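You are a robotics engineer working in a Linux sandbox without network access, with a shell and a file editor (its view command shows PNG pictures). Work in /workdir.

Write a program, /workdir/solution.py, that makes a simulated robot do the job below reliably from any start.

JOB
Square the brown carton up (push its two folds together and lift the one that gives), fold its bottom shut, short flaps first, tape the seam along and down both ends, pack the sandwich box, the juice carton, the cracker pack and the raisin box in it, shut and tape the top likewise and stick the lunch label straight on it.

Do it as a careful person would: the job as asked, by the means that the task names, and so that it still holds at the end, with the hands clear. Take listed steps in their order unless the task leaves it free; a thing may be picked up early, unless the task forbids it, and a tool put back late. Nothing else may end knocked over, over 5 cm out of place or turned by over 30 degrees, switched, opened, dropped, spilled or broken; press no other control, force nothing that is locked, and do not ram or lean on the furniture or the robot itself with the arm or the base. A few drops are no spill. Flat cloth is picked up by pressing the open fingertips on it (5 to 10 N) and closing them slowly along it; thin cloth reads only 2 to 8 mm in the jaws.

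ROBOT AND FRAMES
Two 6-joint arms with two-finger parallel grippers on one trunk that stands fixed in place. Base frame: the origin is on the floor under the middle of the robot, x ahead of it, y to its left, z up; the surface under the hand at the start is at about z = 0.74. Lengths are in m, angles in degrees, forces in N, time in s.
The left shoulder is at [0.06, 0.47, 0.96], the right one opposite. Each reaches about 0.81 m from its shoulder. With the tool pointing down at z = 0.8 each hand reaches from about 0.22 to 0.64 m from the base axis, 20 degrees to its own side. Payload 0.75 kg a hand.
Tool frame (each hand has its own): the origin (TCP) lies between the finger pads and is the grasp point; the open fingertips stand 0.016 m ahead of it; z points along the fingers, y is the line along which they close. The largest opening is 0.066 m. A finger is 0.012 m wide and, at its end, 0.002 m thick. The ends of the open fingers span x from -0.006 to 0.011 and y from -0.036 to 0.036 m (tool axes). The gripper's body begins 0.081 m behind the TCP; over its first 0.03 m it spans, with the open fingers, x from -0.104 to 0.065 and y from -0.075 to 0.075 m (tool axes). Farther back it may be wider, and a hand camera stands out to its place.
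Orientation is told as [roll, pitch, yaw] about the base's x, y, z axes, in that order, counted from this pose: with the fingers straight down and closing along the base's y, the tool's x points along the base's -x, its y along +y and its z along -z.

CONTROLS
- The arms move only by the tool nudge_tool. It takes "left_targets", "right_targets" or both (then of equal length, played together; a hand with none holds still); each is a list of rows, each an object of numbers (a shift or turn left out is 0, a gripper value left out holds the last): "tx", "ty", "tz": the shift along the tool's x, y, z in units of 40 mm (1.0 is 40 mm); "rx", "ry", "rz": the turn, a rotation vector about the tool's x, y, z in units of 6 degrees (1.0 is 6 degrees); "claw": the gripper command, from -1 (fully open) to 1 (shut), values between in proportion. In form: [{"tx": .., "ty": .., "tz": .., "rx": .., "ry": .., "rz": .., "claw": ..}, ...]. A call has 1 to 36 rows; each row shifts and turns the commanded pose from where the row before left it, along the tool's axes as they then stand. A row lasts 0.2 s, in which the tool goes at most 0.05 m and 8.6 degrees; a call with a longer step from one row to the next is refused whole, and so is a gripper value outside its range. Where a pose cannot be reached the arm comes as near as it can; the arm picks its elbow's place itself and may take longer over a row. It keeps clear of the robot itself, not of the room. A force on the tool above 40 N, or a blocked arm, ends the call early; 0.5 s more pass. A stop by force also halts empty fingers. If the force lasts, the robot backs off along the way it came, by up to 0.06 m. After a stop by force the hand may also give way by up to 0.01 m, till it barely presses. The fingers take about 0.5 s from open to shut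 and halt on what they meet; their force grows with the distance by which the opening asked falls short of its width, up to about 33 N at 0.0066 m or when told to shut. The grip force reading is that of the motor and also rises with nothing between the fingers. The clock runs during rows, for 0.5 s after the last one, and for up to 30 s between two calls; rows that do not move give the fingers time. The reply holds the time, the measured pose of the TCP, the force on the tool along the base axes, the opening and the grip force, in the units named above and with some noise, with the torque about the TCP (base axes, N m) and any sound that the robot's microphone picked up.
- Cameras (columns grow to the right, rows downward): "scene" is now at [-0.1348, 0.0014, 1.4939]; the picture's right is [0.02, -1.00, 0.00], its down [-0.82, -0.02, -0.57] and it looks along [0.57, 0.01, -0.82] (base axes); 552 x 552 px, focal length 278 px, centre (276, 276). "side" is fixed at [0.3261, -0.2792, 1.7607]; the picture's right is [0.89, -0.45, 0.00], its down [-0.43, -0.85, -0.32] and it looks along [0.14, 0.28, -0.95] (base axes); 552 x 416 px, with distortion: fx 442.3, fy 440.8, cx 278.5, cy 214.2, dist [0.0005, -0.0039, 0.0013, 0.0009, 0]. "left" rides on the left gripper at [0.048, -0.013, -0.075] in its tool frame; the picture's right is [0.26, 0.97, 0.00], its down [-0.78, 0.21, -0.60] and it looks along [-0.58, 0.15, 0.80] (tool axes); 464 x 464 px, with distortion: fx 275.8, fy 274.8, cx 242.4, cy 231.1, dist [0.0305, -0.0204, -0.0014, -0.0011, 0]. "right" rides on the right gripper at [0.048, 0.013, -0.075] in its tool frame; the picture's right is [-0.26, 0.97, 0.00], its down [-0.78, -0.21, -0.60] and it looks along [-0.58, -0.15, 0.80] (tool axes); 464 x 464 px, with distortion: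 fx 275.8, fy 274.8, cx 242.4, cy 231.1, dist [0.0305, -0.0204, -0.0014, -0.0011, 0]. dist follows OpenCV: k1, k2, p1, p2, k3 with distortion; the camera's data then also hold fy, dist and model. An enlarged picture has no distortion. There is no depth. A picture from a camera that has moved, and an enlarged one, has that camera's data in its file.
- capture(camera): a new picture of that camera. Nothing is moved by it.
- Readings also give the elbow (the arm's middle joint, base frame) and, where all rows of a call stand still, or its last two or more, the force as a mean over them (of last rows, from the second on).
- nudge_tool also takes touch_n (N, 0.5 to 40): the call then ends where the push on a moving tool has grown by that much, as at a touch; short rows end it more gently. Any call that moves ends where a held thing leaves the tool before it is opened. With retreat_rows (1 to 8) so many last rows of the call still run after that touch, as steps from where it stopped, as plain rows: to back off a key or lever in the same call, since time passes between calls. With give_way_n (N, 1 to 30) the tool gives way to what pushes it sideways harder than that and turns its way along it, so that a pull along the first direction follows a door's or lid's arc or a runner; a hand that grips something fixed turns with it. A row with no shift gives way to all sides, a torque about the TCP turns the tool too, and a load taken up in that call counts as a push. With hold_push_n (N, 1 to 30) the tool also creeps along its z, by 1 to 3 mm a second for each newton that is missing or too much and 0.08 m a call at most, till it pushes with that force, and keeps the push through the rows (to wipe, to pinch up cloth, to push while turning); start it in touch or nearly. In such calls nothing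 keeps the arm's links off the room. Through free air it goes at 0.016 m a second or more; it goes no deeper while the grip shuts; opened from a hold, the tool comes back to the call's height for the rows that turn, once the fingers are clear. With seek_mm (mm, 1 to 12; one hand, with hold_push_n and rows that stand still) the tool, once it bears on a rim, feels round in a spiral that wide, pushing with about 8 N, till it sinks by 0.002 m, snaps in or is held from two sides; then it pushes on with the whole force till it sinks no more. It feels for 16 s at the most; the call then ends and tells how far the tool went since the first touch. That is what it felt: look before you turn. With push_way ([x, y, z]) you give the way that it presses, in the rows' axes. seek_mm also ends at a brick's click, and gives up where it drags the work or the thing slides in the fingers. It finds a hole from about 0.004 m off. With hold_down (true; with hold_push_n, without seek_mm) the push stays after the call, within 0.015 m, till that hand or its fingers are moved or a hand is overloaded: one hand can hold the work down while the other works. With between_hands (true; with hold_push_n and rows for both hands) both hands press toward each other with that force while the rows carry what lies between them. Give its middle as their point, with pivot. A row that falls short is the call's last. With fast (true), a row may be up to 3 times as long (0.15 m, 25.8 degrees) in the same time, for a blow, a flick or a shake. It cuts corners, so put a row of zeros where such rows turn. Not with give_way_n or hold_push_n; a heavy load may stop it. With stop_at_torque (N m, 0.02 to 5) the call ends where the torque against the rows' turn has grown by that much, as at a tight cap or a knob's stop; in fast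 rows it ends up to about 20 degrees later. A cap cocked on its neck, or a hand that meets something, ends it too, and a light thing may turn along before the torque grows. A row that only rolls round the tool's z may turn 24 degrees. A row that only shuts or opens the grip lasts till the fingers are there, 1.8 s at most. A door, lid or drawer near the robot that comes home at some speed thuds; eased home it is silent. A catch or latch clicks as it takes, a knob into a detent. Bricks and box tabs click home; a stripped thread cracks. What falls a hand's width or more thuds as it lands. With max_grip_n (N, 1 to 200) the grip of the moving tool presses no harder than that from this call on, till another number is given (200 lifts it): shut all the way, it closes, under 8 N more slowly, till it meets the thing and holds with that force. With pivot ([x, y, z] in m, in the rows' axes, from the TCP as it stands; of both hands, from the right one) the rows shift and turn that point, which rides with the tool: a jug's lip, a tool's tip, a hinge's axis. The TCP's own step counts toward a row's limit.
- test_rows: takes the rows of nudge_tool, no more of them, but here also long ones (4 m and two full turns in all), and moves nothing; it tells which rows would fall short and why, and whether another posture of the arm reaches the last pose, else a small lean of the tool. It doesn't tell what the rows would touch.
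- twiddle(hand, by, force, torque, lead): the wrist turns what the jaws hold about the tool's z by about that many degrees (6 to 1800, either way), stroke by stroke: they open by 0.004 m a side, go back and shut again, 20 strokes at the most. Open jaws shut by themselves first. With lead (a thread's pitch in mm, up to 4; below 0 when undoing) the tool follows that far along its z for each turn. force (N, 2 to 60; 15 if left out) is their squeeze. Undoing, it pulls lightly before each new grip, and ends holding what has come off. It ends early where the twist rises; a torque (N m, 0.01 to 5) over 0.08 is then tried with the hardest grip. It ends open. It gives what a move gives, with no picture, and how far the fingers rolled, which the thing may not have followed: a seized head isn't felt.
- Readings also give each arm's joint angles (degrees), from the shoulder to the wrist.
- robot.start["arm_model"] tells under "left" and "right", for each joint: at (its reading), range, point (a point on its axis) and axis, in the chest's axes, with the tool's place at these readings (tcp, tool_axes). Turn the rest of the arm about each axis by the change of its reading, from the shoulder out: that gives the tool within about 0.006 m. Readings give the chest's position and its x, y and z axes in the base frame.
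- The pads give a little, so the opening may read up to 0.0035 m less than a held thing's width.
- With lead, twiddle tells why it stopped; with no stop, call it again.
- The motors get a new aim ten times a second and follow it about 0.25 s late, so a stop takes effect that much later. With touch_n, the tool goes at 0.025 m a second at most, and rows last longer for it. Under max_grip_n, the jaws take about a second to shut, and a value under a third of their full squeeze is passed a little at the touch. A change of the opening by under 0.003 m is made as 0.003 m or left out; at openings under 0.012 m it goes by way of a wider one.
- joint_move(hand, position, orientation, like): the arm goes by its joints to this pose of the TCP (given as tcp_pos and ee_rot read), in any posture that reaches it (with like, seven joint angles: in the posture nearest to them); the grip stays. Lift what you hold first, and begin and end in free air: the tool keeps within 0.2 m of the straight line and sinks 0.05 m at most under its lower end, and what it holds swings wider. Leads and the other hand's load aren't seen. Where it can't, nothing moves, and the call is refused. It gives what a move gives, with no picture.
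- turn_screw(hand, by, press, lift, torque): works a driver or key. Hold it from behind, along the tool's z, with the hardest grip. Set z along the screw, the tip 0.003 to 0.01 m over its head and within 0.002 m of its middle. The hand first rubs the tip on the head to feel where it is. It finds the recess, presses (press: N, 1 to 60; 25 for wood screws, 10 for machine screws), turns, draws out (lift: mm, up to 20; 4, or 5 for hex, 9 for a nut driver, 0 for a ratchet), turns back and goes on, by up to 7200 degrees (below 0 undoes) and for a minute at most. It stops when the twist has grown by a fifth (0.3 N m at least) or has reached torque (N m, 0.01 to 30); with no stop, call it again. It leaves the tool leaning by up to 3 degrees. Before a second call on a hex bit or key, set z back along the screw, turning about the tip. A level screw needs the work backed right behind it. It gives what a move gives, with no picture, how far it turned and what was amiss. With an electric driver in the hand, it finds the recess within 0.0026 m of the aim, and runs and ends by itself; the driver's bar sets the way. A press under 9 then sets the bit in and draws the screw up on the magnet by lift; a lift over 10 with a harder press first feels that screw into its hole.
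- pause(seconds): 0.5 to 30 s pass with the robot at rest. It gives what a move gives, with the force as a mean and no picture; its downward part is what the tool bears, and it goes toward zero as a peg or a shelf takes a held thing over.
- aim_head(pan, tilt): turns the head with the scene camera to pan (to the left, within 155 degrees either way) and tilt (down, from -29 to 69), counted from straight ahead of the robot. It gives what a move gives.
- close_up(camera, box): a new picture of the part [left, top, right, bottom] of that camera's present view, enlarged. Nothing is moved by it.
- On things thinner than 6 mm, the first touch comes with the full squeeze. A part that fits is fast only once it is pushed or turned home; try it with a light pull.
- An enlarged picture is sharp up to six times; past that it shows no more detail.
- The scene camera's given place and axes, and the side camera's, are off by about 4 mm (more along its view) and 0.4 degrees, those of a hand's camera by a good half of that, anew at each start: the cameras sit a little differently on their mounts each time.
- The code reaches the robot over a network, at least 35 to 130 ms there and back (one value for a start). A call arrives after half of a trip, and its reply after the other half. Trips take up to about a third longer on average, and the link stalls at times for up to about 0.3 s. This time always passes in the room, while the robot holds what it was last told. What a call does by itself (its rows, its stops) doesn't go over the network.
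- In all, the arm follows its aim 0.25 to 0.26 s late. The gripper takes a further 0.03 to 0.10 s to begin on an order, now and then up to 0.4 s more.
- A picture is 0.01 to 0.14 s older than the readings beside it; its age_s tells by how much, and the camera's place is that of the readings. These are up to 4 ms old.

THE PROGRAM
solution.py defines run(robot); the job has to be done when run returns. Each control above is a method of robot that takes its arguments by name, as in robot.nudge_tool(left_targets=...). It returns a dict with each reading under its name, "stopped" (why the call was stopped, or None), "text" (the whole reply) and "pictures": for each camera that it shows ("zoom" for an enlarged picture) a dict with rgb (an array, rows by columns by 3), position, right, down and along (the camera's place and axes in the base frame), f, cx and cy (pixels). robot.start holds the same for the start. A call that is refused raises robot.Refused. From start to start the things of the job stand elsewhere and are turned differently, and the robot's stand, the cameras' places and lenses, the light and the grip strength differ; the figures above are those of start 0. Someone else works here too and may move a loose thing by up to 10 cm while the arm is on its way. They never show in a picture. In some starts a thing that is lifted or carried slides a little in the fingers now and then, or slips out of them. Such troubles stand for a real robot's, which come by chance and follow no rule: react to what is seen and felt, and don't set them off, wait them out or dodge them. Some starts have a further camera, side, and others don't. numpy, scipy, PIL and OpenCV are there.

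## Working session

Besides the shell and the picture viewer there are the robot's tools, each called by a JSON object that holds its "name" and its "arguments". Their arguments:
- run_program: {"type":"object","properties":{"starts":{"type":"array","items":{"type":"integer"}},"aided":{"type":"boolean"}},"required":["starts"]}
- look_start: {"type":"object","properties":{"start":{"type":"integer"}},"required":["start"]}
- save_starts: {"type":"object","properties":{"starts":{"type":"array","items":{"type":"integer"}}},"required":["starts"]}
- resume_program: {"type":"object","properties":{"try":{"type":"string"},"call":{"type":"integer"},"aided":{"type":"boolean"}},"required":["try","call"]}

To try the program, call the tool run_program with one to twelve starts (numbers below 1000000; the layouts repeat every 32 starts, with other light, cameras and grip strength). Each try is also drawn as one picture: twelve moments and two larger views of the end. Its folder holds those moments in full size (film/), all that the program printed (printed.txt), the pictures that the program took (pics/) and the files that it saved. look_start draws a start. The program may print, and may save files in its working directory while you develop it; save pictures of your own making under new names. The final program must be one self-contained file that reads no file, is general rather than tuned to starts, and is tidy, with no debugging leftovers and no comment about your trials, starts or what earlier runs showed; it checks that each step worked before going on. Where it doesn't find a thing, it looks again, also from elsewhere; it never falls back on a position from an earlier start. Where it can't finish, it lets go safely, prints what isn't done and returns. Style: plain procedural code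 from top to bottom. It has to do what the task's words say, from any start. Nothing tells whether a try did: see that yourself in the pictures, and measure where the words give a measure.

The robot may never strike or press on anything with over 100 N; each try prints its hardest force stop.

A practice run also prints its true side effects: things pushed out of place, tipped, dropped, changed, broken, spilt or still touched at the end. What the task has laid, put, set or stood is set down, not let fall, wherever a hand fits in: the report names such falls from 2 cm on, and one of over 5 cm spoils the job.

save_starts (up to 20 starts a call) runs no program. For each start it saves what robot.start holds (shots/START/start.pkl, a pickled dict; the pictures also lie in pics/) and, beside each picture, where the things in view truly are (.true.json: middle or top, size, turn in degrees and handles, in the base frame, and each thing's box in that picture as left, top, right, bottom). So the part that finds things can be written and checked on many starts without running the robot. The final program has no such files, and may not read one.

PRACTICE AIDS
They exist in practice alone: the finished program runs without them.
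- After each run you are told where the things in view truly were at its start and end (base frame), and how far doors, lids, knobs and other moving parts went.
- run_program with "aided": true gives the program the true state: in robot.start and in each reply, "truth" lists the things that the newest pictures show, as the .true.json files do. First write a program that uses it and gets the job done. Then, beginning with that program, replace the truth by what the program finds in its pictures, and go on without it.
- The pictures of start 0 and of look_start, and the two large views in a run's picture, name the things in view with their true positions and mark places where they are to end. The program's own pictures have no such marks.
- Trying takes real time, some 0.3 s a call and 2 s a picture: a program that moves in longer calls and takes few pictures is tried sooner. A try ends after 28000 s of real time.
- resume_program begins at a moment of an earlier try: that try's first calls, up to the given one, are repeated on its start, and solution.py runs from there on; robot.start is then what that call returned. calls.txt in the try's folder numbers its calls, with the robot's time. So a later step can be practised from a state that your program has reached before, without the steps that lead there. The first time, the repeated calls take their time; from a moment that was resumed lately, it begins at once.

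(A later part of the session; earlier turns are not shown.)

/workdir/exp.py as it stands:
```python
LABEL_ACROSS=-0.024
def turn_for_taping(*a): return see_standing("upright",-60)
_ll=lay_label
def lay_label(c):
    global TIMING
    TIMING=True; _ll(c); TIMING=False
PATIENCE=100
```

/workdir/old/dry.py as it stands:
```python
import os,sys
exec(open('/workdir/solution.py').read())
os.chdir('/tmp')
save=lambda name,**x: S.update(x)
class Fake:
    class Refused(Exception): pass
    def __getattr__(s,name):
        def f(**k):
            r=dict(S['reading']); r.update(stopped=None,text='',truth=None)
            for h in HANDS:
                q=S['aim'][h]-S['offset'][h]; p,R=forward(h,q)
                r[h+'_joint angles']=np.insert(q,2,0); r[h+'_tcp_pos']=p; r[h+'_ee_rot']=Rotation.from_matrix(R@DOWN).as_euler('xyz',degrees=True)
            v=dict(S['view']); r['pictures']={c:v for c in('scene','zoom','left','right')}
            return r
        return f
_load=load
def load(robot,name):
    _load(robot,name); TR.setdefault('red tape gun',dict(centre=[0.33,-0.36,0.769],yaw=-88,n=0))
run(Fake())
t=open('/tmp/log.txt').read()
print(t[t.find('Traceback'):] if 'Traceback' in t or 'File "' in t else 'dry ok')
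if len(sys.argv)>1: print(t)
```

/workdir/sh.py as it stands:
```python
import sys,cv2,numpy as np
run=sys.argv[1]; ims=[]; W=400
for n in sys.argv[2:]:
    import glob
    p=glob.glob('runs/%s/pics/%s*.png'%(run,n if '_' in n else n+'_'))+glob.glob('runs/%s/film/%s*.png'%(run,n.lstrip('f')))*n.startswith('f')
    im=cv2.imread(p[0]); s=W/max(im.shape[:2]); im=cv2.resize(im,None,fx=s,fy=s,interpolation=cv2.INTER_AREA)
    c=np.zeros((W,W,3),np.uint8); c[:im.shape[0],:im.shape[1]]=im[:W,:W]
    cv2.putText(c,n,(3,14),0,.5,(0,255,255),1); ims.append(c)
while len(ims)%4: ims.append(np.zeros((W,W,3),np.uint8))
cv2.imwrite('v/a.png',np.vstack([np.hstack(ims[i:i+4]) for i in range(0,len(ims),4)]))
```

View /workdir/v/a.png

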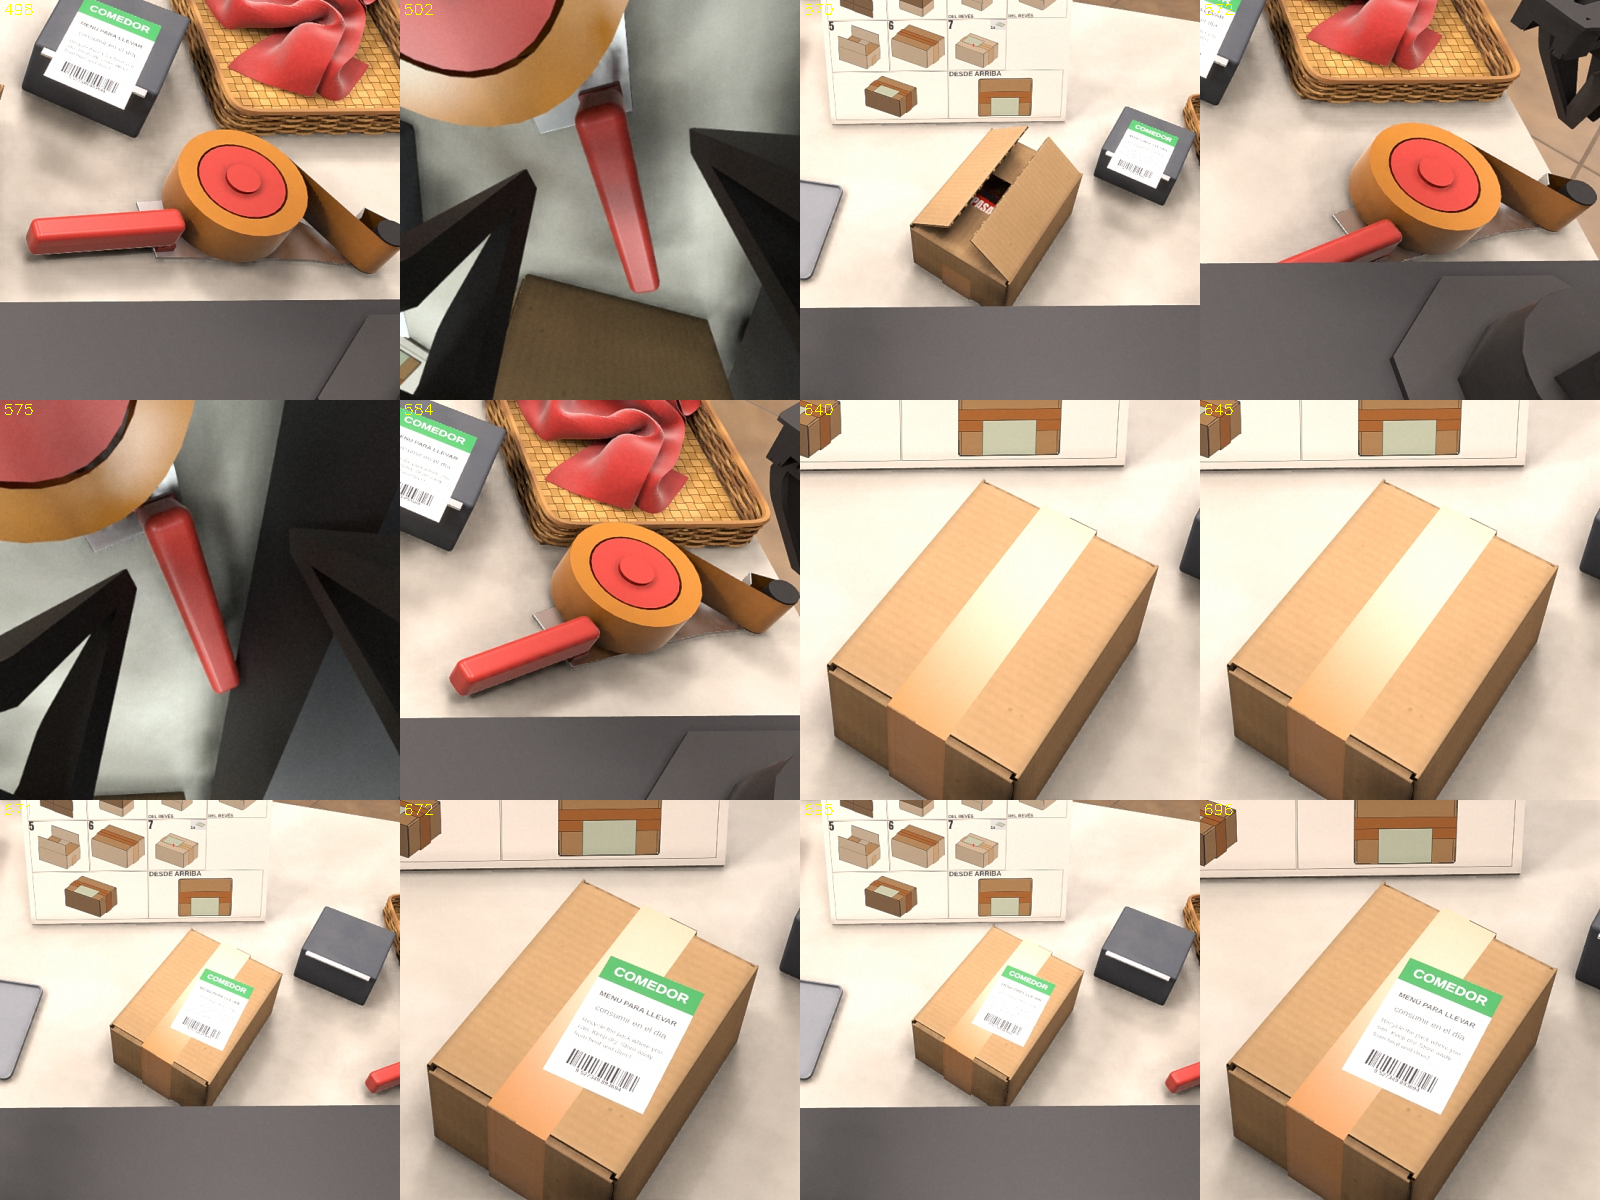

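```bash
cd /workdir; cat src/60_pack.py; python3 sh.py 081_start25 509 511 f09 595 648 652 659 f10
```

```text
# ------------------------------------------------------------------ packing

# Per pack: its place along and across the carton and the height it rests at; how far from its middle it is held;
# the lean of the fingers on it, and its own tilt lengthwise and sideways as it is set down.
STOWAGE = {"sandwich box": (0.056, -0.002, 0.008, 0.045, 20, 8, 20), "juice carton": (-0.056, -0.003, 0.008, 0.042, 24, 8, -20),
           "cracker pack": (0, -0.008, 0.008, 0.034, 24, 8, 0), "raisin box": (0, -0.03, 0.036, 0.017, 24, 4, 0)}


def pack_grasp(name, offset, lean, tilt=0):
    """The tool in the axes of a pack whose y runs along it."""
    height = max(0, PACKS[name][1][2] / 2 - 0.014)
    return tip_at(vec(0, -offset, height), ry(tilt) @ axes(-cosd(lean) * Z - sind(lean) * Y, x=Y))


def stowing_way(carton, name):
    along, across, rest, offset, lean, tilt, roll = STOWAGE[name]
    corners, way = (CORNERS - 0.5) * PACKS[name][1][[1, 0, 2]], []
    for out, leaned, height in ((0.5, 0.5, 0.198), (0.5, 0.5, rest + 0.1), (0.9, 1, rest + 0.04), (1, 1, rest + 0.012), (1, 1, rest)):
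        R = ry(-roll * leaned) @ rx(-tilt)
        middle = vec(along * out, across, TABLE - ON_BOTTOM + height - (corners @ R[2]).min())
        way.append(compose(carton, compose((middle, R), pack_grasp(name, offset, lean))))
    return way


def easiest_grasp(name, pose, kinds=None):
    """The effort, and the tool in the pack's axes, of the best of these kinds of grasp, or of those fit for stowing it."""
    def effort(grasp):
        tool = compose(pose, grasp)
        room = crowding(placed(tool, GRIPPER), 0.004, (name, "tray"))
        awkward = norm(rotvec(tool[1].T @ axes(0.4 * X - Z, x=-X))) / 100 + 8 * abs(grasp[1][2, 1])
        return strain("left", [shifted(tool, 0.06 * Z), tool], (*PACKS, "tray")) + room + awkward

    kinds = kinds or [(*STOWAGE[name][3:5], tilt) for tilt in ((0, -15, 15) if name == "raisin box" else (0,))]
    grasp = min((compose((0 * Z, rz(yaw)), pack_grasp(name, *kind)) for yaw in (90, -90) for kind in kinds), key=effort)
    return effort(grasp), grasp


def look_for_pack(name):
    last = S["at"][name][0]

    def find(cam):
        return find_pack(cam, name, last, 0.03) or find_pack(cam, name, last, 0.14) or find_pack(cam, name, vec(0.38, 0.2), 0.34)

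    note_pack(name, seek(name, find, "left", last, 0.2))
    return S["at"][name]


def take_pack(name, grasp):
    sides, pose = PACKS[name][1], S["at"][name]
    tool = compose(pose, grasp)
    approach("left", [shifted(tool, 0.06 * Z), tool], grip=0.066)
    go("left", shifted(tool, 0.03 * Z), speed=0.07)
    cam = hand_picture("left")
    weights, solid = pack_weights(cam, name, pose[0]), block(0 * X, sides)
    near = settle(cam, [(weights, solid)], pose)
    note("pack", (near[0] - pose[0]) * 1000, numbers_of(near)[2] - numbers_of(pose)[2], share(cam, weights, placed(near, solid)))
    if norm(near[0] - pose[0]) > 0.025 or share(cam, weights, placed(near, solid)) < 0.25:
        raise Trouble(f"the {name} has been moved")
    tool = compose(near, grasp)
    go("left", shifted(tool, 0.025 * Z), grip=min(sides[1] + 0.018, 0.066), speed=0.05)
    go("left", tool, speed=0.06)
    width = jaws("left", 0, 4)
    note("width", width)
    if not sides[2] - 0.006 < width < sides[1] + 0.005:
        raise Trouble(f"the fingers have missed the {name}")
    take_up("left", name, placed(inverse(grasp), lattice(-sides / 2, sides / 2)))
    step("left", 0.03 * Z, speed=0.05)
    step("left", 0.05 * Z)


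def bring_nearer(name):
    """Take a pack that lies awkwardly in whatever way is easiest, and set it down on a free place."""
    sides, offset = PACKS[name][1], STOWAGE[name][3]
    grasp = easiest_grasp(name, S["at"][name], [(s * offset / 2, lean) for s in (-1, 0, 1) for lean in (5, 20, 35, 50)])[1]

    def cost(x):
        pose, ground = lying(x, TABLE + sides[2] / 2), footprint(x, sides[:2] / 2)
        room = crowding(ground, 0.02, (name,)) + lack(ground[:, 0].min() - S["edge"], 0.03) + lack(S["left edge"] - ground[:, 1].max(), 0)
        return 4 * room + strain("left", [compose(pose, grasp)], (name,)) + easiest_grasp(name, pose)[0]

    spots = [vec(x, y, yaw) for x in (0.3, 0.37, 0.44, 0.51) for y in (0.12, 0.2, 0.28, 0.36, 0.44) for yaw in range(0, 360, 45)]
    pose = lying(best_place(cost, min(spots, key=cost), (0.02, 0.02, 10)), TABLE + sides[2] / 2)
    take_pack(name, grasp)
    tool = compose(pose, grasp)
    approach("left", [shifted(tool, 0.07 * Z), tool])
    go("left", tool, speed=0.06)
    jaws("left", 0.066)
    let_go("left")
    note_pack(name, pose)
    step("left", 0.07 * Z)


def share_inside(cam, carton, name):
    """How much of the pack's colour shows in the open carton, against the size of the pack's top."""
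    length, breadth, _ = PACKS[name][1]
    inside = placed(carton, block(-0.01 * Z, (0.2, 0.14, 0.06)))
    return under(cam, colour(cam, PACKS[name][0]), inside)[0] / under(cam, colour(cam, "red"), placed(carton, block(0 * Z, (breadth, length, 0))))[1]


def pack(name):
    carton = see_standing("upright", 75)
    if S["holding"] != name:
        inside = share_inside(head_picture(carton[0], 0.16), carton, name)
        note("inside", name, inside)
        if inside > S["without"].setdefault(name, inside) + 0.1 and name not in S["things"]:
            return True
        effort, grasp = easiest_grasp(name, look_for_pack(name))
        note("grasps", effort)
        if effort > 20:
            return bring_nearer(name)
        take_pack(name, grasp)
    way = stowing_way(carton, name)
    approach("left", way)
    confirm_carton()
    go("left", way[1:3], speed=0.08)
    go("left", way[3:], speed=0.04)
    watch("stowed")
    st("left")
    jaws("left", width_of("left") + 0.01)
    let_go("left")
    go("left", [shifted(way[3], 0.01 * Z), way[2], way[1], shifted(way[1], 0.07 * Z)], speed=0.08)


# ---------------------------------------------------------------- labelling

LABEL_ACROSS = -0.02


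def on_label(along, across, height, pitch):
    return tip_at(vec(along, across, height), axes(cosd(pitch) * X - sind(pitch) * Z, x=Y))


def labelling_way(carton):
    """The label's free end is set down first, and then the hand sinks till that end lies flat."""
    stops = ((-0.016, 0.105, 33), (-0.016, 0.075, 33), (-0.022, 0.067, 34), (-0.03, 0.052, 35), (-0.036, 0.039, 36), (-0.038, 0.028, 36))
    return [compose(carton, on_label(along, LABEL_ACROSS, LID + height, pitch)) for along, height, pitch in stops]


def take_label():
    look_for_feeder()
    label = S["at"]["label"]
    a, grasp = label[1][:, 0], compose(label, on_label(-0.046, 0, 0, 33))
    approach("right", [shifted(grasp, 0.05 * Z - 0.03 * a), grasp], grip=0.036)
    go("right", shifted(grasp, 0.02 * Z - 0.03 * a), speed=0.06)
    cam = hand_picture("right")
    near = settle(cam, label_parts(cam), label)
    note("label", (near[0] - label[0]) * 1000, numbers_of(near)[2] - numbers_of(label)[2], share(cam, colour(cam, "green"), placed(near, LABEL_BAND)))
    if norm(near[0] - label[0]) > 0.02 or share(cam, colour(cam, "green"), placed(near, LABEL_BAND)) < 0.3:
        raise Trouble("the label has been moved")
    grasp = compose((near[0], label[1]), on_label(-0.046, 0, 0, 33))
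    go("right", [shifted(grasp, -0.025 * a), grasp], speed=0.04)
    jaws("right", 0, 4)
    take_up("right", "label", lattice((-0.038, -0.06, 0.016), (0.038, 0.06, 0.12)))
    go("right", [shifted(grasp, 0.02 * Z), shifted(grasp, 0.05 * Z - 0.01 * a)], speed=0.03)
    step("right", 0.09 * Z - 0.03 * a, speed=0.05)
    watch("peeled")


def lay_label(carton):
    """The left hand presses the free end on, so that the held end can be drawn off the finger."""
    u, way = carton[1][:, 0], labelling_way(carton)
    above, down = (across_seam(carton, 0.042, LABEL_ACROSS, height) for height in (0.04, 0))
    approach("right", way)
    confirm_carton()
    go("right", way[1], speed=0.04)
    let_go("right")
    go("right", way[2:], speed=0.03)
    approach("left", [above, down], grip=0)
    go("left", down, speed=0.04)
    go("left", down, push=-8 * Z, least=3)
    watch("laid")
    jaws("right", 0.012)
    step("right", -0.03 * u - 0.008 * Z, speed=0.03)
    watch("laid")
    go("left", above, push=0 * Z)
    step("right", 0.05 * Z - 0.02 * u)


def rub_label(label):
    """Smooth the label down with the open fingertips, from its middle to either end."""
    for opening in (0.052, 0.018):
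        for end in (-0.052, 0.052):
            way = [compose(label, tip_at(vec(along, 0, height), axes(sind(28) * X - cosd(28) * Z, x=-X)))
                   for along, height in ((0, 0.03), (0, 0.003), (end, 0.003), (end, 0.03))]
            approach("right", way, grip=opening)
            go("right", way[1], speed=0.05)
            go("right", way[1], push=-8 * Z, least=2)
            go("right", way[2], speed=0.04)
            go("right", way[3], push=0 * Z)
    S["done"].append("rubbing")


def stick_label():
    carton = see_standing("upright", -60)
    top = carton[0] + LID * Z
    label = find_label(head_picture(top, 0.15), top, 0.12, S["carton"][2] + np.arange(-30, 31, 15))
    if label is None:
        if not turn_for_taping("upright", 10):
            return False
        if S["holding"] != "label":
            take_label()
        return lay_label(standing())
    note("label at", numbers_of(compose(inverse(carton), label)), lab())
    if "rubbing" not in S["done"]:
        return rub_label(label)
    if abs(numbers_of(compose(inverse(carton), label))[2]) > 6:
        S["doubts"].append("the label is not quite straight")
    return True
```

View /workdir/v/a.png

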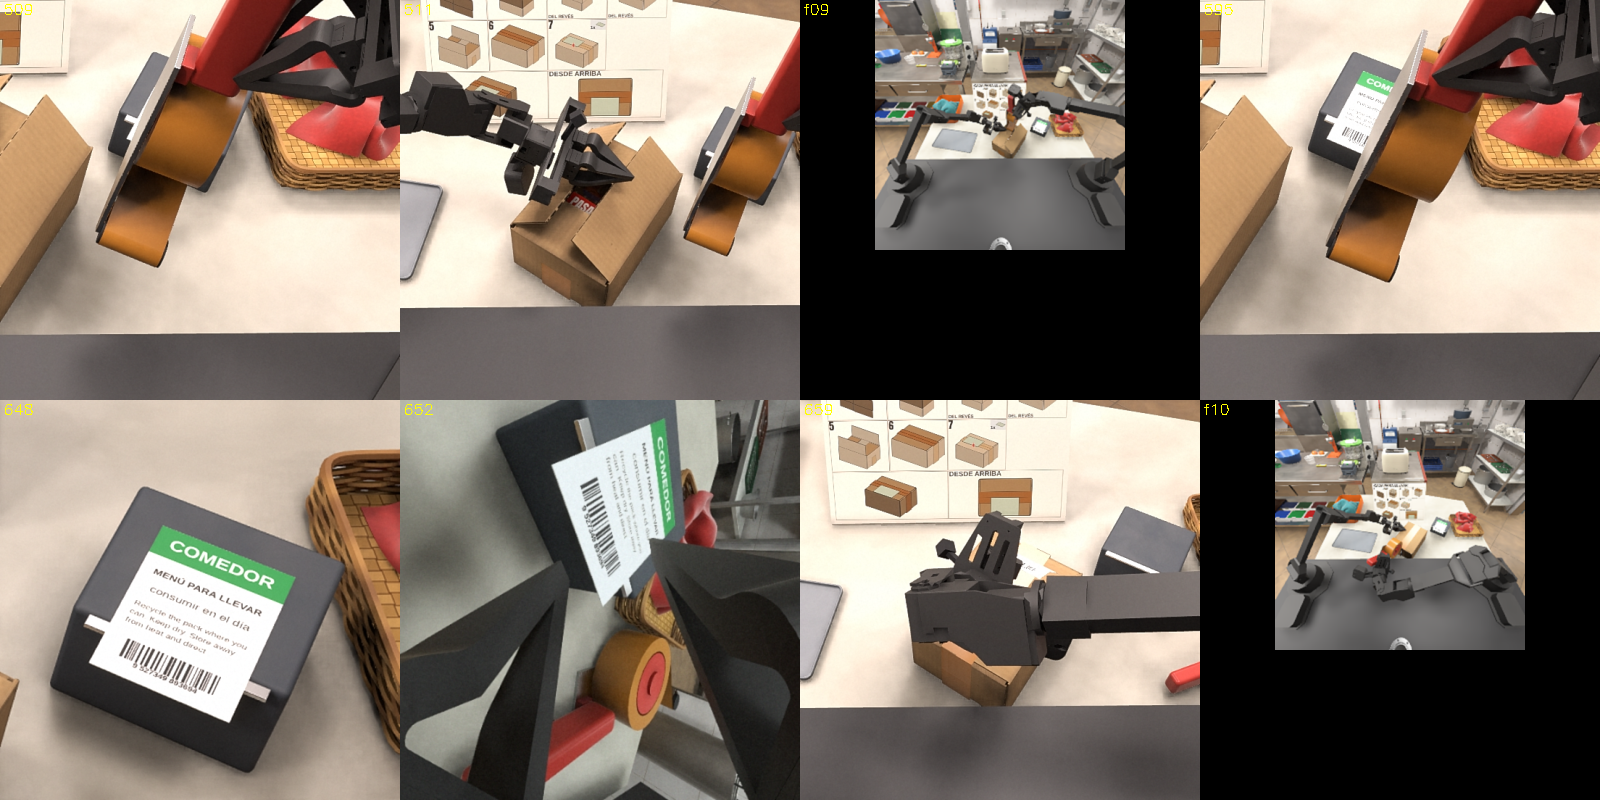

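```bash
cd /workdir; cat mk.sh sm.sh lg.sh; cat dry.py; ls src; cat src/9*.py | head -150; grep -h "^ *[0-9.]* *held\| held " runs/07[4-9]*/printed.txt | head -60
```

```text
#!/bin/bash
# mk.sh 'python settings' [exp.py] : dev build
cd /workdir; cat src/[0-8]*.py dev.py $2 > solution.py; echo "$1" >> solution.py; python3 -m py_compile solution.py && echo built
#!/bin/bash
# sm.sh runprefix : troubles etc.
cd /workdir; for d in runs/$1_*; do echo "-- ${d#*_start} $(tail -1 $d/log.txt | cut -d' ' -f4-)"; awk '/==/{j=$3} /TROUBLE|SLOW|abort|label at|Error/{print j, $0}' $d/log.txt | sed -E 's/  */ /g; s/a hand was stopped: stopped//' | cut -c1-${2:-110} | awk '!(/label at/ && !s++)'; done
#!/bin/bash
# lg.sh run fromjob [width]
d=$(ls -d /workdir/runs/*${1} | tail -1); awk "/== ${2:-0} /{f=1} f" $d/log.txt | sed -E 's/  */ /g; s/\[ /[/g; s/ \]/]/g; s/([^0-9])0\.([0-9])/\1.\2/g; s/([0-9])\.0?([] ])/\1\2/g; s/([0-9][0-9]\.[0-9])[0-9]+/\1/g' | cut -c1-${3:-190}
exec(open('/workdir/drylib.py').read())
for s in map(int,sys.argv[1:]):
    setup(s); t0=time.time()
    print('--- layout',s,S['carton'][:3])
    for k,(name,f,*a) in enumerate(JOB):
        if k==0: continue
        NOW['k']=k
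        try:
            f(*a)
            if f is pack and a[0] in S['things']: f(*a)
            if k in(6,16): is_taped(lying(S['carton'],ON_FLAPS if k==6 else ON_BOTTOM))
            while k==1 and S['skew']>80: n=len(OUT); f(*a); del OUT[n:]
        except Trouble as e: OUT.append(f'TROUBLE {e} '+'<'.join(fr.name for fr in traceback.extract_tb(e.__traceback__)[::-1][:4])); let_go('left'); let_go('right')
        if OUT: print(k,' ; '.join(OUT)); OUT.clear()
    print('clock',round(S['reading']['clock']),'cpu',round(time.time()-t0))
00_base.py
10_vision.py
20_flat.py
30_things.py
40_carton.py
45_square.py
50_shut.py
55_tape.py
60_pack.py
80_run.pycat: 'src/9*.py': No such file or directory
```

```bash
cd /workdir; cat dev.py; cat drylib.py; grep -h " held " runs/07[4-9]*/log.txt | sed -E 's/  */ /g' | awk '{printf "%s | ", $0}' | cut -c1-5000
```

```text
# ---- development helpers
import pickle, json, time, traceback, warnings, os
warnings.filterwarnings('ignore')
np.set_printoptions(precision=3, suppress=True, linewidth=200)
class Abort(Exception): pass
TIMING=False; PATIENCE=100
_log=[]; TR={}; RESUME=None; UNTIL=None; WATCH=('down','laid')
def note(*a):
    if not _log: _log.append(open('log.txt','w',buffering=1))
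    _log[0].write(f"[{S.get('n',0)}] "+' '.join(f'{v:.3f}' if isinstance(v,(float,np.floating)) else str(v) for v in a)+'\n')
_call=call
def call(name,**k):
    S['n']=S.get('n',0)+1
    t0=time.time(); c0=S['reading'].get('clock',0)
    try: r=_call(name,**k)
    except Trouble:
        if time.time()-t0>200: note('SLOW broken',name); raise Abort()
        raise
    dt,ds=time.time()-t0,r.get('clock',c0)-c0
    if TIMING: note('   ',name,f'real {dt:.1f} sim {ds:.1f}')
    if dt>45 and dt>20*ds:
        note('SLOW',name,round(dt),round(ds,1)); S['slow']=S.get('slow',0)+dt
        if S['slow']>PATIENCE: raise Abort()
    _truth(r)
    if r.get('stopped'): note('STOP',r['stopped'][:130])
    for line in r.get('text','').split('\n'):
        if 'out of reach' in line or 'sound' in line or 'heard' in line or 'microphone' in line: note(line[:150])
    if name in('nudge_tool','pause','joint_move'): S.setdefault('rec',[]).append((S['n'],dict(S['sent']),dict(S['aim']),{k:v for k,v in r.items() if k not in('text','pictures','truth')}))
    for c,p in (r.get('pictures') or {}).items():
        if name in('close_up','capture'): S.setdefault('pics',{})[S['n']]=(dict({k:v for k,v in p.items() if k!='rgb'},cam=c),r.get('truth'),{h:read_joints(h) for h in HANDS})
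    return r
def _truth(r):
    t=r.get('truth')
    if t:
        for x in (t['things'] if isinstance(t,dict) else t): TR[x['name'].replace('brown carton ','')]=dict(x,n=S.get('n',0))
def st(*hs):
    for h in hs or HANDS:
        p,R=pose_of(h); a=aim_of(h)
        note(f" {h[0]} p{p.round(3)} d{((p-a[0])*1000).round(1)} a{norm(rotvec(R.T@a[1])):.1f} F{force_on(h)} w{width_of(h)} q{np.round(read_joints(h)).astype(int)}")
def tr():
    if 'brown carton' not in TR: return ''
    c=TR['brown carton']; n=max(x['n'] for x in TR.values())
    s=' '.join(f"{''.join(w[0] for w in k.split())}={t['now']:.0f}" for k,t in sorted(TR.items()) if 'now' in t and t['n']>=n and abs(t['now'])>0.9 and k not in('back wall',))
    m=(vec(*c['centre'])+TR['back wall']['centre'])/2 if 'back wall' in TR else vec(*c['centre'])
    return f"| m{m} y{c.get('yaw')} t{c.get('tilt')} {s}"
def watch(tag):
    if WATCH is True or tag in WATCH:
        head_picture(vec(*S['carton'][:2],0.84),0.22); note(' ',tag,tr(),'F',force_on('left').round(),force_on('right').round())
def seen(cam,fits):
    fits=sorted(fits,key=lambda f:-f[0]); l,stance,x=fits[0]; rival=[round(l-f[0]) for f in fits if f[1]!=stance][:1]
    note('seen',stance,x[:2],x[2:].round().astype(int),round(mismatch(cam,carton_shape(stance,x)),2),*rival,tr())
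def gun_truth(t,Rguess):
    c=vec(*t['centre']); d=unit(vec(*t['handles'][0])-c); zg=Rguess[:,2]; zg=unit(zg-d*(zg@d)); d0=unit(vec(-0.093,-0.017,0))
    return c,np.column_stack([d,np.cross(zg,d),zg])@np.column_stack([d0,np.cross(Z,d0),Z]).T
def wg(tag):
    if not(WATCH is True or tag in WATCH): return
    head_picture(vec(*S['carton'][:2],0.9),0.3); t=TR['red tape gun']; tool=pose_of('right'); g=gun_truth(t,tool[1]@hanging()[1]); h=compose(inverse(tool),g)
    f=TR['brown carton']; R=rz(wrap(f['yaw']+28,180)-28); m=vec(*f['centre']); m=m+R[:,1]*0.077*np.sign((vec(*S['carton'][:2],0)-m)@R[:,1]); gc=compose(inverse((m+LID*Z,R)),g)
    note(f" {tag} roller {(placed(gc,ROLLER)*1000).round()} lean {atand(gc[1][0,0],-gc[1][2,0]):.0f} skew {np.degrees(np.arcsin(gc[1][1,0])):.0f} al {atand(h[1][2,0],h[1][0,0]):.0f} side {np.degrees(np.arcsin(h[1][1,0])):.0f} F {(force_on('right')@R).round()} m {m[:2]}")
def seen_gun(pose):
    g=TR.get('red tape gun')
    if g: note('  gun err',((pose[0]-g['centre'])*1000).round(),'tilt',g['tilt'],round(90-np.degrees(np.arccos(abs(pose[1][2,0])))))
_see_to=see_to
def see_to(f,*a):
    k=S['job']=S.get('job',-1)+1
    if UNTIL is not None and k>=UNTIL: raise Trouble('until')
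    pickle.dump(({n:v for n,v in S.items() if n not in('robot','rec','pics')},TR),open(f'ck{k}.pkl','wb'))
    note(f"== {k} {f.__name__} {' '.join(v for v in a if isinstance(v,str))} t={S['reading'].get('clock',0):.0f} cpu={time.process_time():.0f}")
    _see_to(f,*a)
_begin=begin
def begin(robot):
    _begin(robot)
    if RESUME:
        s,t=pickle.load(open(f'/workdir/runs/{RESUME[0]}/ck{RESUME[1]}.pkl','rb')); S.update(s); S.setdefault('without',{}); S.setdefault('done',[]); S.setdefault('doubts',[]); TR.update(t); S['job']-=1
        del JOB[:RESUME[1]]
_run=run
def run(robot):
    try: _run(robot)
    except Abort: note('abort')
    except Exception: note(traceback.format_exc()[-900:])
    note(f"== end t={S['reading'].get('clock',0):.0f} cpu={time.process_time():.0f}")
    pickle.dump((S.get('rec'),S.get('pics'),(S['head'],S['offset'],S['mount'])),open('rec.pkl','wb'))
_withdraw=withdraw
def withdraw():
    if UNTIL is None or S['job']<UNTIL: _withdraw()
def lab():
    t=TR.get('lunch label'); f=TR['brown carton']; R=rz(wrap(f['yaw']+28,180)-28); m=vec(*f['centre']); m=m+R[:,1]*0.077*np.sign((vec(*S['carton'][:2],0)-m)@R[:,1])
    return f"label {(((vec(*t['centre'])-m)@R)*1000).round()} yaw {wrap(t['yaw']+90-f['yaw'],180)} {t.get('tilt')} {t.get('foot_top_z')} n{t['n']}" if t else ''
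_watch=watch
def watch(tag):
    _watch(tag)
    if tag=='laid': note(lab())
# offline run of the planner on the true layouts, with the seeing mocked
import sys,glob,time,warnings,traceback
warnings.filterwarnings('ignore')
for f in sorted(glob.glob('/workdir/src/[0-8]*.py')): exec(compile(open(f).read(),f,'exec'))
import lay,pickle
np.set_printoptions(precision=3,suppress=True,linewidth=200)
EDGE={10:0.35,6:0.296,15:0.3}
OUT=[]
def note(*a):
    if a[0]=='place': OUT.append(f"{a[1]} {a[2]}")
    if a[0]=='gun' and a[1]: OUT.append(f'gunlean {a[1]}')
    if a[0]=='grasps': OUT.append(str(round(a[1],1)))
wg=watch=seen=seen_gun=tape_pictures=st=lambda *a:None
class Fake:
    class Refused(Exception): pass
    def __getattr__(s,name):
        def f(**k):
            r=dict(S['reading']); r.update(stopped=None,text='')
            rows=max(len(k.get('left_targets',[])),len(k.get('right_targets',[]))); r['clock']+=rows*0.2+0.6+k.get('seconds',0)
            for h in HANDS:
                q=S['aim'][h]-S['offset'][h]; p,R=forward(h,q)
                r[h+'_joint angles']=np.insert(q,2,0); r[h+'_tcp_pos']=p; r[h+'_ee_rot']=Rotation.from_matrix(R@DOWN).as_euler('xyz',degrees=True)
            return r
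        return f
head_picture=hand_picture=lambda *a:dict(right=X,down=Y)
NOW={}
def see_carton(*stances):
    park(*HANDS); k=NOW['k']; note_carton(stances[0],S['carton'],88 if k==1 else 0,(88,88,52,52) if k in(6,16) else SHUT if k in(7,17) else OPEN); return stances[0]
confirm_carton=lambda:None
tape_shown=lambda *a:np.ones(3); lab=lambda:''
find_flat_carton=lambda:(S['carton'][:3],None)
settle=lambda cam,parts,pose,*a:pose
gun_parts=label_parts=colour=pack_weights=lambda *a:np.zeros(1)
share=lambda *a:1; share_inside=lambda *a:0; under=lambda *a:(0,1)
look_for_gun=look_for_feeder=lambda:None
seek=lambda name,*a:S['at'][name]
find_label=lambda *a:None
_bo=best_of; best_of=lambda *a:_bo(*a) if len(a)>3 else (vec(47,0,0),1)
def jaws(hand,opening,rows=3,**o): return 0.02 if o.get('max_grip_n')==15 else 0.04 if hand=='left' else 0.003
_route=route
def route(hand,a,b):
    r=_route(hand,a,b); g=min(clearance(hand,q,obstacles(hand)) for q in r); lim=min(0.012,clearance(hand,a,obstacles(hand))-0.005,clearance(hand,b,obstacles(hand))-0.005)
    if (g<lim or g<0) and S['holding']!='label': OUT.append(f"<{hand} gap {g:.3f} ends {clearance(hand,a,obstacles(hand)):.3f} {clearance(hand,b,obstacles(hand)):.3f}>")
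    return r
def truth(s):
    T=lay.things(s)
    for f in glob.glob(f'/workdir/runs/05[46]_start{34 if s==2 else s}/data.pkl'):
        t=pickle.load(open(f,'rb'))['label'][1]; t=t if isinstance(t,dict) and 'things' not in t else {x['name']:x for x in t}
        for n,x in t.items(): T.setdefault(n,x)
    return T
def setup(s):
    T=truth(s); f=Fake(); f.start=pickle.load(open(f'/workdir/shots/{s}/start.pkl','rb')); S.clear(); NOW.clear(); begin(f)
    c=T['brown carton']; S['carton']=np.r_[c['centre'][:2]+0.075*heading(c['yaw'])[:2],c['yaw']]; S['edge']=EDGE.get(s,0.24); note_carton('on its side',S['carton'],88)
    mark("back", (vec(max(0.58, S["edge"] + 0.34, footprint(S["carton"], FLAT)[:, 0].max() + 0.01), 0, TABLE), np.eye(3)), (0, -0.22), (0.3, 0.21, 0.27))
    for n in PACKS: note_pack(n,(vec(*T[n]['centre']),rz(T[n]['yaw'])))
    a, b = S["at"]["sandwich box"][0], S["at"]["raisin box"][0]
    mark("tray", lying([*(a + b)[:2] / 2, atand(*(a - b)[1::-1])], TABLE), (-0.148, -0.085, 0), (0.152, 0.085, 0.01))
    S["left edge"]=footprint([*(a + b)[:2] / 2, atand(*(a - b)[1::-1])],(0.15,0.085))[:,1].max()+0.04
    if s==15: T['red tape gun']=dict(centre=[0.408,-0.331,0.769],yaw=-92)
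    g=T.get('red tape gun',dict(centre=[0.33,-0.36,0.769],yaw=-88)); note_gun((vec(*g['centre']),rz(g['yaw'])))
    l=T['lunch label']; S['at']['label']=(vec(*l['centre']),rz(l['yaw']+90)); mark("feeder", S["at"]["label"], (-0.057, -0.06, -0.075), (0.086, 0.06, 0.001))
def explain(cost,x):
    global lack
    L=[]; l0=lack
    def lack(room,wanted):
        v=l0(room,wanted)
        if v>1.5:
            fs=[f for f in traceback.extract_stack()[:-1] if '/src/' in f.filename and f.name not in('strains','<genexpr>')]
            fr=sys._getframe(1); loc=fr.f_locals; what=''
            if fr.f_code.co_name=='crowding':
                what=min(S['things'].items(),key=lambda nb:gap_to(loc['points'],[nb[1]]) if nb[0] not in loc['but'] else 1)[0]; loc=fr.f_back.f_locals
            elif fr.f_code.co_name=='strain': what='stretch' if wanted==0.05 else 'ease' if wanted==0.005 else 'body'
            L.append(f"{loc.get('hand','')[:1]} {what} {room*1000:.0f}")
        return v
    cost(x); lack=l0
    return L
_bp=best_place
def best_place(cost,wish,steps):
    x=_bp(cost,wish,steps)
    if len(x)>1:
        e=explain(cost,x)
        if e: OUT.append('{'+', '.join(e)+'}')
    else: OUT.pop()
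    return x
[208] held [46. 0.006 0.001] 0.612 0.022 | [182] held [46.75 0.005 0.004] 0.622 0.022 | [353] STOP stopped in row 3 (left hand): the held thing left the tool; the commanded pose is now the measured one | [353] TROUBLE a hand was stopped: stopped in row 3 (left hand): the held thing left the tool; the commanded pose is now the  | [444] held [46. 0.004 0.006] 0.623 0.022 | [232] held [46.5 -0.003 0.007] 0.608 0.022 | [194] held [45.25 -0.001 0.005] 0.611 0.022 | [347] STOP stopped in row 1 (left hand): the held thing left the tool; the commanded pose is now the measured one | [347] TROUBLE a hand was stopped: stopped in row 1 (left hand): the held thing left the tool; the commanded pose is now the  | [438] held [45.25 0. 0.005] 0.619 0.022 | [183] held [47.5 -0.001 0.008] 0.617 0.022 | [408] held [46.5 -0.001 0.002] 0.617 0.021 | [186] held [47.5 -0.005 0.003] 0.616 0.022 | [412] held [46.75 -0.004 0.003] 0.614 0.022 | [215] held [44.5 -0.002 0.003] 0.596 0.022 | [446] held [44.5 -0.004 0.007] 0.590 0.022 | [183] held [46. -0.008 0.005] 0.622 0.022 | [423] held [47.25 -0.006 0.004] 0.615 0.022 | [184] held [46.75 -0.003 0.004] 0.629 0.022 | [424] held [46.75 -0.001 -0.001] 0.628 0.022 | [183] held [47.5 -0.004 0.004] 0.621 0.022 | [408] held [47.25 -0.005 0.005] 0.604 0.022 | [194] held [48.25 -0.008 0.007] 0.628 0.022 | [419] held [48.25 -0.009 0.007] 0.620 0.022 | 
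```

```bash
cd /workdir; ./mk.sh ""; ls shots | tr '\n' ' '; cat lay.py
```

```text
built
0 1 10 11 12 13 14 15 2 3 4 5 6 7 8 9 import json,glob,numpy as np,cv2
def things(s):
    out={}
    for f in glob.glob(f'shots/{s}/pics/*.true.json'):
        t=json.load(open(f))
        for x in (t['things'] if isinstance(t,dict) else t): out[x['name']]=x
    return out
if __name__=='__main__':
    W,H=400,200; im=np.full((H*4,W*4,3),255,np.uint8); sc=330
    for s in range(16):
        T=things(s); ox,oy=(s%4)*W,(s//4)*H
        def px(p): return (int(ox+W/2-p[1]*sc),int(oy+H-(p[0]-0.15)*sc))
        def rect(c,a,b,yaw,col):
            u=np.array([np.cos(np.radians(yaw)),np.sin(np.radians(yaw))]); w=np.array([-u[1],u[0]])
            cv2.polylines(im,[np.array([px(np.array(c[:2])+i*a/2*u+j*b/2*w) for i,j in((1,1),(1,-1),(-1,-1),(-1,1))])],True,col,1)
        for n,x in T.items():
            if 'size' in x and 'centre' in x and 'yaw' in x:
                if n=='brown carton':
                    u=np.array([np.cos(np.radians(x['yaw'])),np.sin(np.radians(x['yaw']))]); rect(np.array(x['centre'][:2])+0.075*u,0.36,0.255,x['yaw'],(0,100,200))
                else: rect(x['centre'],x['size'][0],x['size'][1],x['yaw'],(0,0,255) if 'gun' in n else (0,150,0) if 'label' in n else (120,120,120))
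        for xx in(0.3,0.4,0.5,0.6): cv2.line(im,px((xx,0.01)),px((xx,-0.01)),(0,0,0))
        for yy in(-0.2,-0.1,0,0.1,0.2): cv2.line(im,px((0.16,yy)),px((0.18,yy)),(0,0,0))
        cv2.putText(im,str(s),(ox+5,oy+20),0,0.6,(0,0,0)); cv2.rectangle(im,(ox,oy),(ox+W,oy+H),(200,200,200))
    cv2.imwrite('v/lay.png',im)
    print(sorted(set(n for s in range(16) for n in things(s) if 'brown' not in n)))
```

{"name": "save_starts", "arguments": {"starts": [16,17,18,19,20,21,22,23,24,25,26,27]}}

```text
shots/16: start.pkl, pics/000_scene.true.json, pics/000_right.true.json, pics/000_left.true.json, pics/000_side.true.json
shots/17: start.pkl, pics/000_scene.true.json, pics/000_right.true.json, pics/000_left.true.json, pics/000_side.true.json
shots/18: start.pkl, pics/000_scene.true.json, pics/000_right.true.json, pics/000_left.true.json, pics/000_side.true.json
shots/19: start.pkl, pics/000_scene.true.json, pics/000_right.true.json, pics/000_left.true.json, pics/000_side.true.json
shots/20: start.pkl, pics/000_scene.true.json, pics/000_right.true.json, pics/000_left.true.json, pics/000_side.true.json
shots/21: start.pkl, pics/000_scene.true.json, pics/000_right.true.json, pics/000_left.true.json, pics/000_side.true.json
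shots/22: start.pkl, pics/000_scene.true.json, pics/000_right.true.json, pics/000_left.true.json, pics/000_side.true.json
shots/23: start.pkl, pics/000_scene.true.json, pics/000_right.true.json, pics/000_left.true.json, pics/000_side.true.json
shots/24: start.pkl, pics/000_scene.true.json, pics/000_right.true.json, pics/000_left.true.json, pics/000_side.true.json
shots/25: start.pkl, pics/000_scene.true.json, pics/000_right.true.json, pics/000_left.true.json, pics/000_side.true.json
shots/26: start.pkl, pics/000_scene.true.json, pics/000_right.true.json, pics/000_left.true.json, pics/000_side.true.json
shots/27: start.pkl, pics/000_scene.true.json, pics/000_right.true.json, pics/000_left.true.json, pics/000_side.true.json
```

{"name": "run_program", "arguments": {"starts": [25,23], "aided": true}}

```text
start 25: the program ran to its end; ended at 1191 s after 624 calls; force stops 0; side effects: none; picture: runs/083_start25/film.png
truly, at the start (base frame, m): brown carton middle [0.381, 0.02, 0.742], turned -123.0 degrees; sandwich box middle [0.349, 0.23, 0.764], turned 169.0 degrees; brown carton inside top [0.344, 0.044, 0.818], turned -123.0 degrees; juice carton middle [0.364, 0.306, 0.763], turned 169.0 degrees; cracker pack middle [0.377, 0.378, 0.758], turned 169.0 degrees; raisin box middle [0.39, 0.447, 0.755], turned 169.0 degrees; lunch label middle [0.437, -0.301, 0.815], turned -121.0 degrees; brown carton back wall middle [0.299, -0.105, 0.751], turned to 178.0 degrees (shut 90.0, open 0.0); brown carton left wall middle [0.398, 0.045, 0.748], turned to 2.0 degrees (shut 90.0, open 0.0); brown carton back top flap middle [0.374, -0.154, 0.751], turned to 0.0 degrees (shut 90.0, open 0.0); brown carton back bottom flap middle [0.225,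 -0.057, 0.751], turned to 0.0 degrees (shut 90.0, open 0.0); brown carton front top flap middle [0.456, -0.029, 0.742], turned to 0.0 degrees (shut 90.0, open 0.0); brown carton left top flap middle [0.469, -0.001, 0.748], turned to 0.0 degrees (shut 90.0, open 0.0); brown carton front bottom flap middle [0.307, 0.069, 0.742], turned to 0.0 degrees (shut 90.0, open 0.0); brown carton left bottom flap middle [0.327, 0.092, 0.748], turned to 0.0 degrees (shut 90.0, open 0.0); leaflet middle [0.645, 0.003, 0.873], turned -86.0 degrees
truly, at the end (base frame, m): brown carton middle [0.364, 0.002, 0.792], turned -29.0 degrees; sandwich box middle [0.272, -0.035, 0.767], turned -118.0 degrees; brown carton inside top [0.327, -0.065, 0.748], turned -29.0 degrees; juice carton middle [0.384, -0.093, 0.766], turned 60.0 degrees; cracker pack middle [0.335, -0.057, 0.757], turned 60.0 degrees; raisin box middle [0.341, -0.043, 0.782], turned -119.0 degrees; lunch label middle [0.312, -0.084, 0.845], turned -119.0 degrees; red tape gun middle [0.289, -0.363, 0.769], turned -88.0 degrees; lunch tray middle [0.369, 0.336, 0.745], turned 169.0 degrees; label feeder middle [0.459, -0.315, 0.777], turned -122.0 degrees; brown carton back wall middle [0.295, -0.135, 0.792], turned to 92.6 degrees (shut 90.0, open 0.0); brown carton back top flap middle [0.314, -0.102, 0.843], turned to 90.2 degrees (shut 90.0, open 0.0); brown carton right top flap middle [0.389, -0.101, 0.839], turned to 89.9 degrees (shut 90.0, open 0.0); cane basket middle [0.495, -0.528, 0.76], turned -90.0 degrees
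truly, parts that move: brown carton back wall turns from 90 (shut) to 0 (open) degrees: 178 at the start, 45 to 178 on the way, 92.6 at the end; brown carton left wall turns from 90 (shut) to 0 (open) degrees: 2 at the start, 2 to 135 on the way, 87.4 at the end; brown carton back top flap turns from 90 (shut) to 0 (open) degrees: 0 at the start, -3.9 to 90.2 on the way, 90.2 at the end; brown carton back bottom flap turns from 90 (shut) to 0 (open) degrees: 0 at the start, 0 to 90.3 on the way, 90 at the end; brown carton front top flap turns from 90 (shut) to 0 (open) degrees: 0 at the start, -0.3 to 90.3 on the way, 90.2 at the end; brown carton left top flap turns from 90 (shut) to 0 (open) degrees: 0 at the start, 0 to 122.6 on the way, 89.9 at the end; brown carton front bottom flap turns from 90 (shut) to 0 (open) degrees: 0 at the start, -1.4 to 90.3 on the way, 90 at the end; brown carton left bottom flap turns from 90 (shut) to 0 (open) degrees: 0 at the start, 0 to 137.3 on the way, 89.7 at the end
The carton is packed, taped and labelled.

start 23: the program ran to its end; ended at 232 s after 150 calls; force stops 0; side effects: none; picture: runs/083_start23/film.png
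truly, at the start (base frame, m): brown carton middle [0.488, 0.184, 0.742], turned -80.0 degrees; sandwich box middle [0.342, 0.429, 0.764], turned 83.0 degrees; brown carton inside top [0.444, 0.177, 0.818], turned -80.0 degrees; juice carton middle [0.419, 0.419, 0.763], turned 83.0 degrees; cracker pack middle [0.491, 0.41, 0.758], turned 83.0 degrees; raisin box middle [0.561, 0.401, 0.755], turned 83.0 degrees; lunch label middle [0.544, -0.273, 0.815], turned -96.0 degrees; brown carton back bottom flap middle [0.425, 0.022, 0.751], turned to 0.0 degrees (shut 90.0, open 0.0); brown carton front bottom flap middle [0.4, 0.17, 0.742], turned to 0.0 degrees (shut 90.0, open 0.0); lunch tray middle [0.449, 0.415, 0.745], turned 83.0 degrees; brown carton left bottom flap middle [0.399, 0.2, 0.748], turned to 0.0 degrees (shut 90.0, open 0.0); brown carton back wall middle [0.512, 0.037, 0.751], turned to 178.0 degrees (shut 90.0, open 0.0); brown carton left wall middle [0.483, 0.214, 0.748], turned to 2.0 degrees (shut 90.0, open 0.0); red tape gun middle [0.363, -0.249, 0.769], turned -101.0 degrees; brown carton back top flap middle [0.6, 0.051, 0.751], turned to 0.0 degrees (shut 90.0, open 0.0); brown carton front top flap middle [0.575, 0.199, 0.742], turned to 0.0 degrees (shut 90.0, open 0.0)
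truly, at the end (base frame, m): brown carton middle [0.488, 0.184, 0.742], turned -80.0 degrees; sandwich box middle [0.342, 0.429, 0.764], turned 83.0 degrees; brown carton inside top [0.444, 0.177, 0.818], turned -80.0 degrees; juice carton middle [0.419, 0.419, 0.763], turned 83.0 degrees; cracker pack middle [0.491, 0.41, 0.758], turned 83.0 degrees; raisin box middle [0.561, 0.401, 0.755], turned 83.0 degrees; lunch label middle [0.544, -0.273, 0.815], turned -96.0 degrees; red tape gun middle [0.363, -0.249, 0.769], turned -101.0 degrees; lunch tray middle [0.449, 0.415, 0.745], turned 83.0 degrees; brown carton left bottom flap middle [0.399, 0.2, 0.748], turned to 0.0 degrees (shut 90.0, open 0.0); brown carton front bottom flap middle [0.4, 0.17, 0.742], turned to 0.0 degrees (shut 90.0, open 0.0)
truly, parts that move: brown carton back bottom flap turns from 90 (shut) to 0 (open) degrees: 0 at the start, 0 to 0 on the way, 0 at the end; brown carton front bottom flap turns from 90 (shut) to 0 (open) degrees: 0 at the start, 0 to 0 on the way, 0 at the end; brown carton left bottom flap turns from 90 (shut) to 0 (open) degrees: 0 at the start, 0 to 0 on the way, 0 at the end; brown carton back wall turns from 90 (shut) to 0 (open) degrees: 178 at the start, 178 to 178 on the way, 178 at the end; brown carton left wall turns from 90 (shut) to 0 (open) degrees: 2 at the start, 2 to 2 on the way, 2 at the end; brown carton back top flap turns from 90 (shut) to 0 (open) degrees: 0 at the start, 0 to 0 on the way, 0 at the end; brown carton front top flap turns from 90 (shut) to 0 (open) degrees: 0 at the start, 0 to 0 on the way, 0 at the end; brown carton right bottom flap turns from 90 (shut) to 0 (open) degrees: -0 at the start, -0 to -0 on the way, -0 at the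 end
Starting the step anew, since the right hand cannot reach [0.303 0.002 0.769].
Starting the step anew, since the right hand cannot reach [0.303 0.002 0.769].
Starting the step anew, since the right hand cannot reach [0.303 0.002 0.769].
Starting the step anew, since the right hand cannot reach [0.303 0.002 0.769].
Starting the step anew, since the right hand cannot reach [0.303 0.002 0.769].
Starting the step anew, since the right hand cannot reach [0.303 0.002 0.769].
Starting the step anew, since the right hand cannot reach [0.303 0.002 0.769].
Starting the step anew, since the right hand cannot reach [0.303 0.002 0.769].
Stopped, since the right hand cannot reach [0.303 0.002 0.769]. Not done: square the carton up; stand it bottom up; fold the short bottom flaps; turn it for taping; fold the long bottom flaps; tape the bottom; lay it on its end; stand it upright; pack the sandwich box; pack the juice carton; pack the cracker pack; pack the raisin box; fold the short top flaps; turn it for taping; fold the long top flaps; tape the top; stick the label on
```

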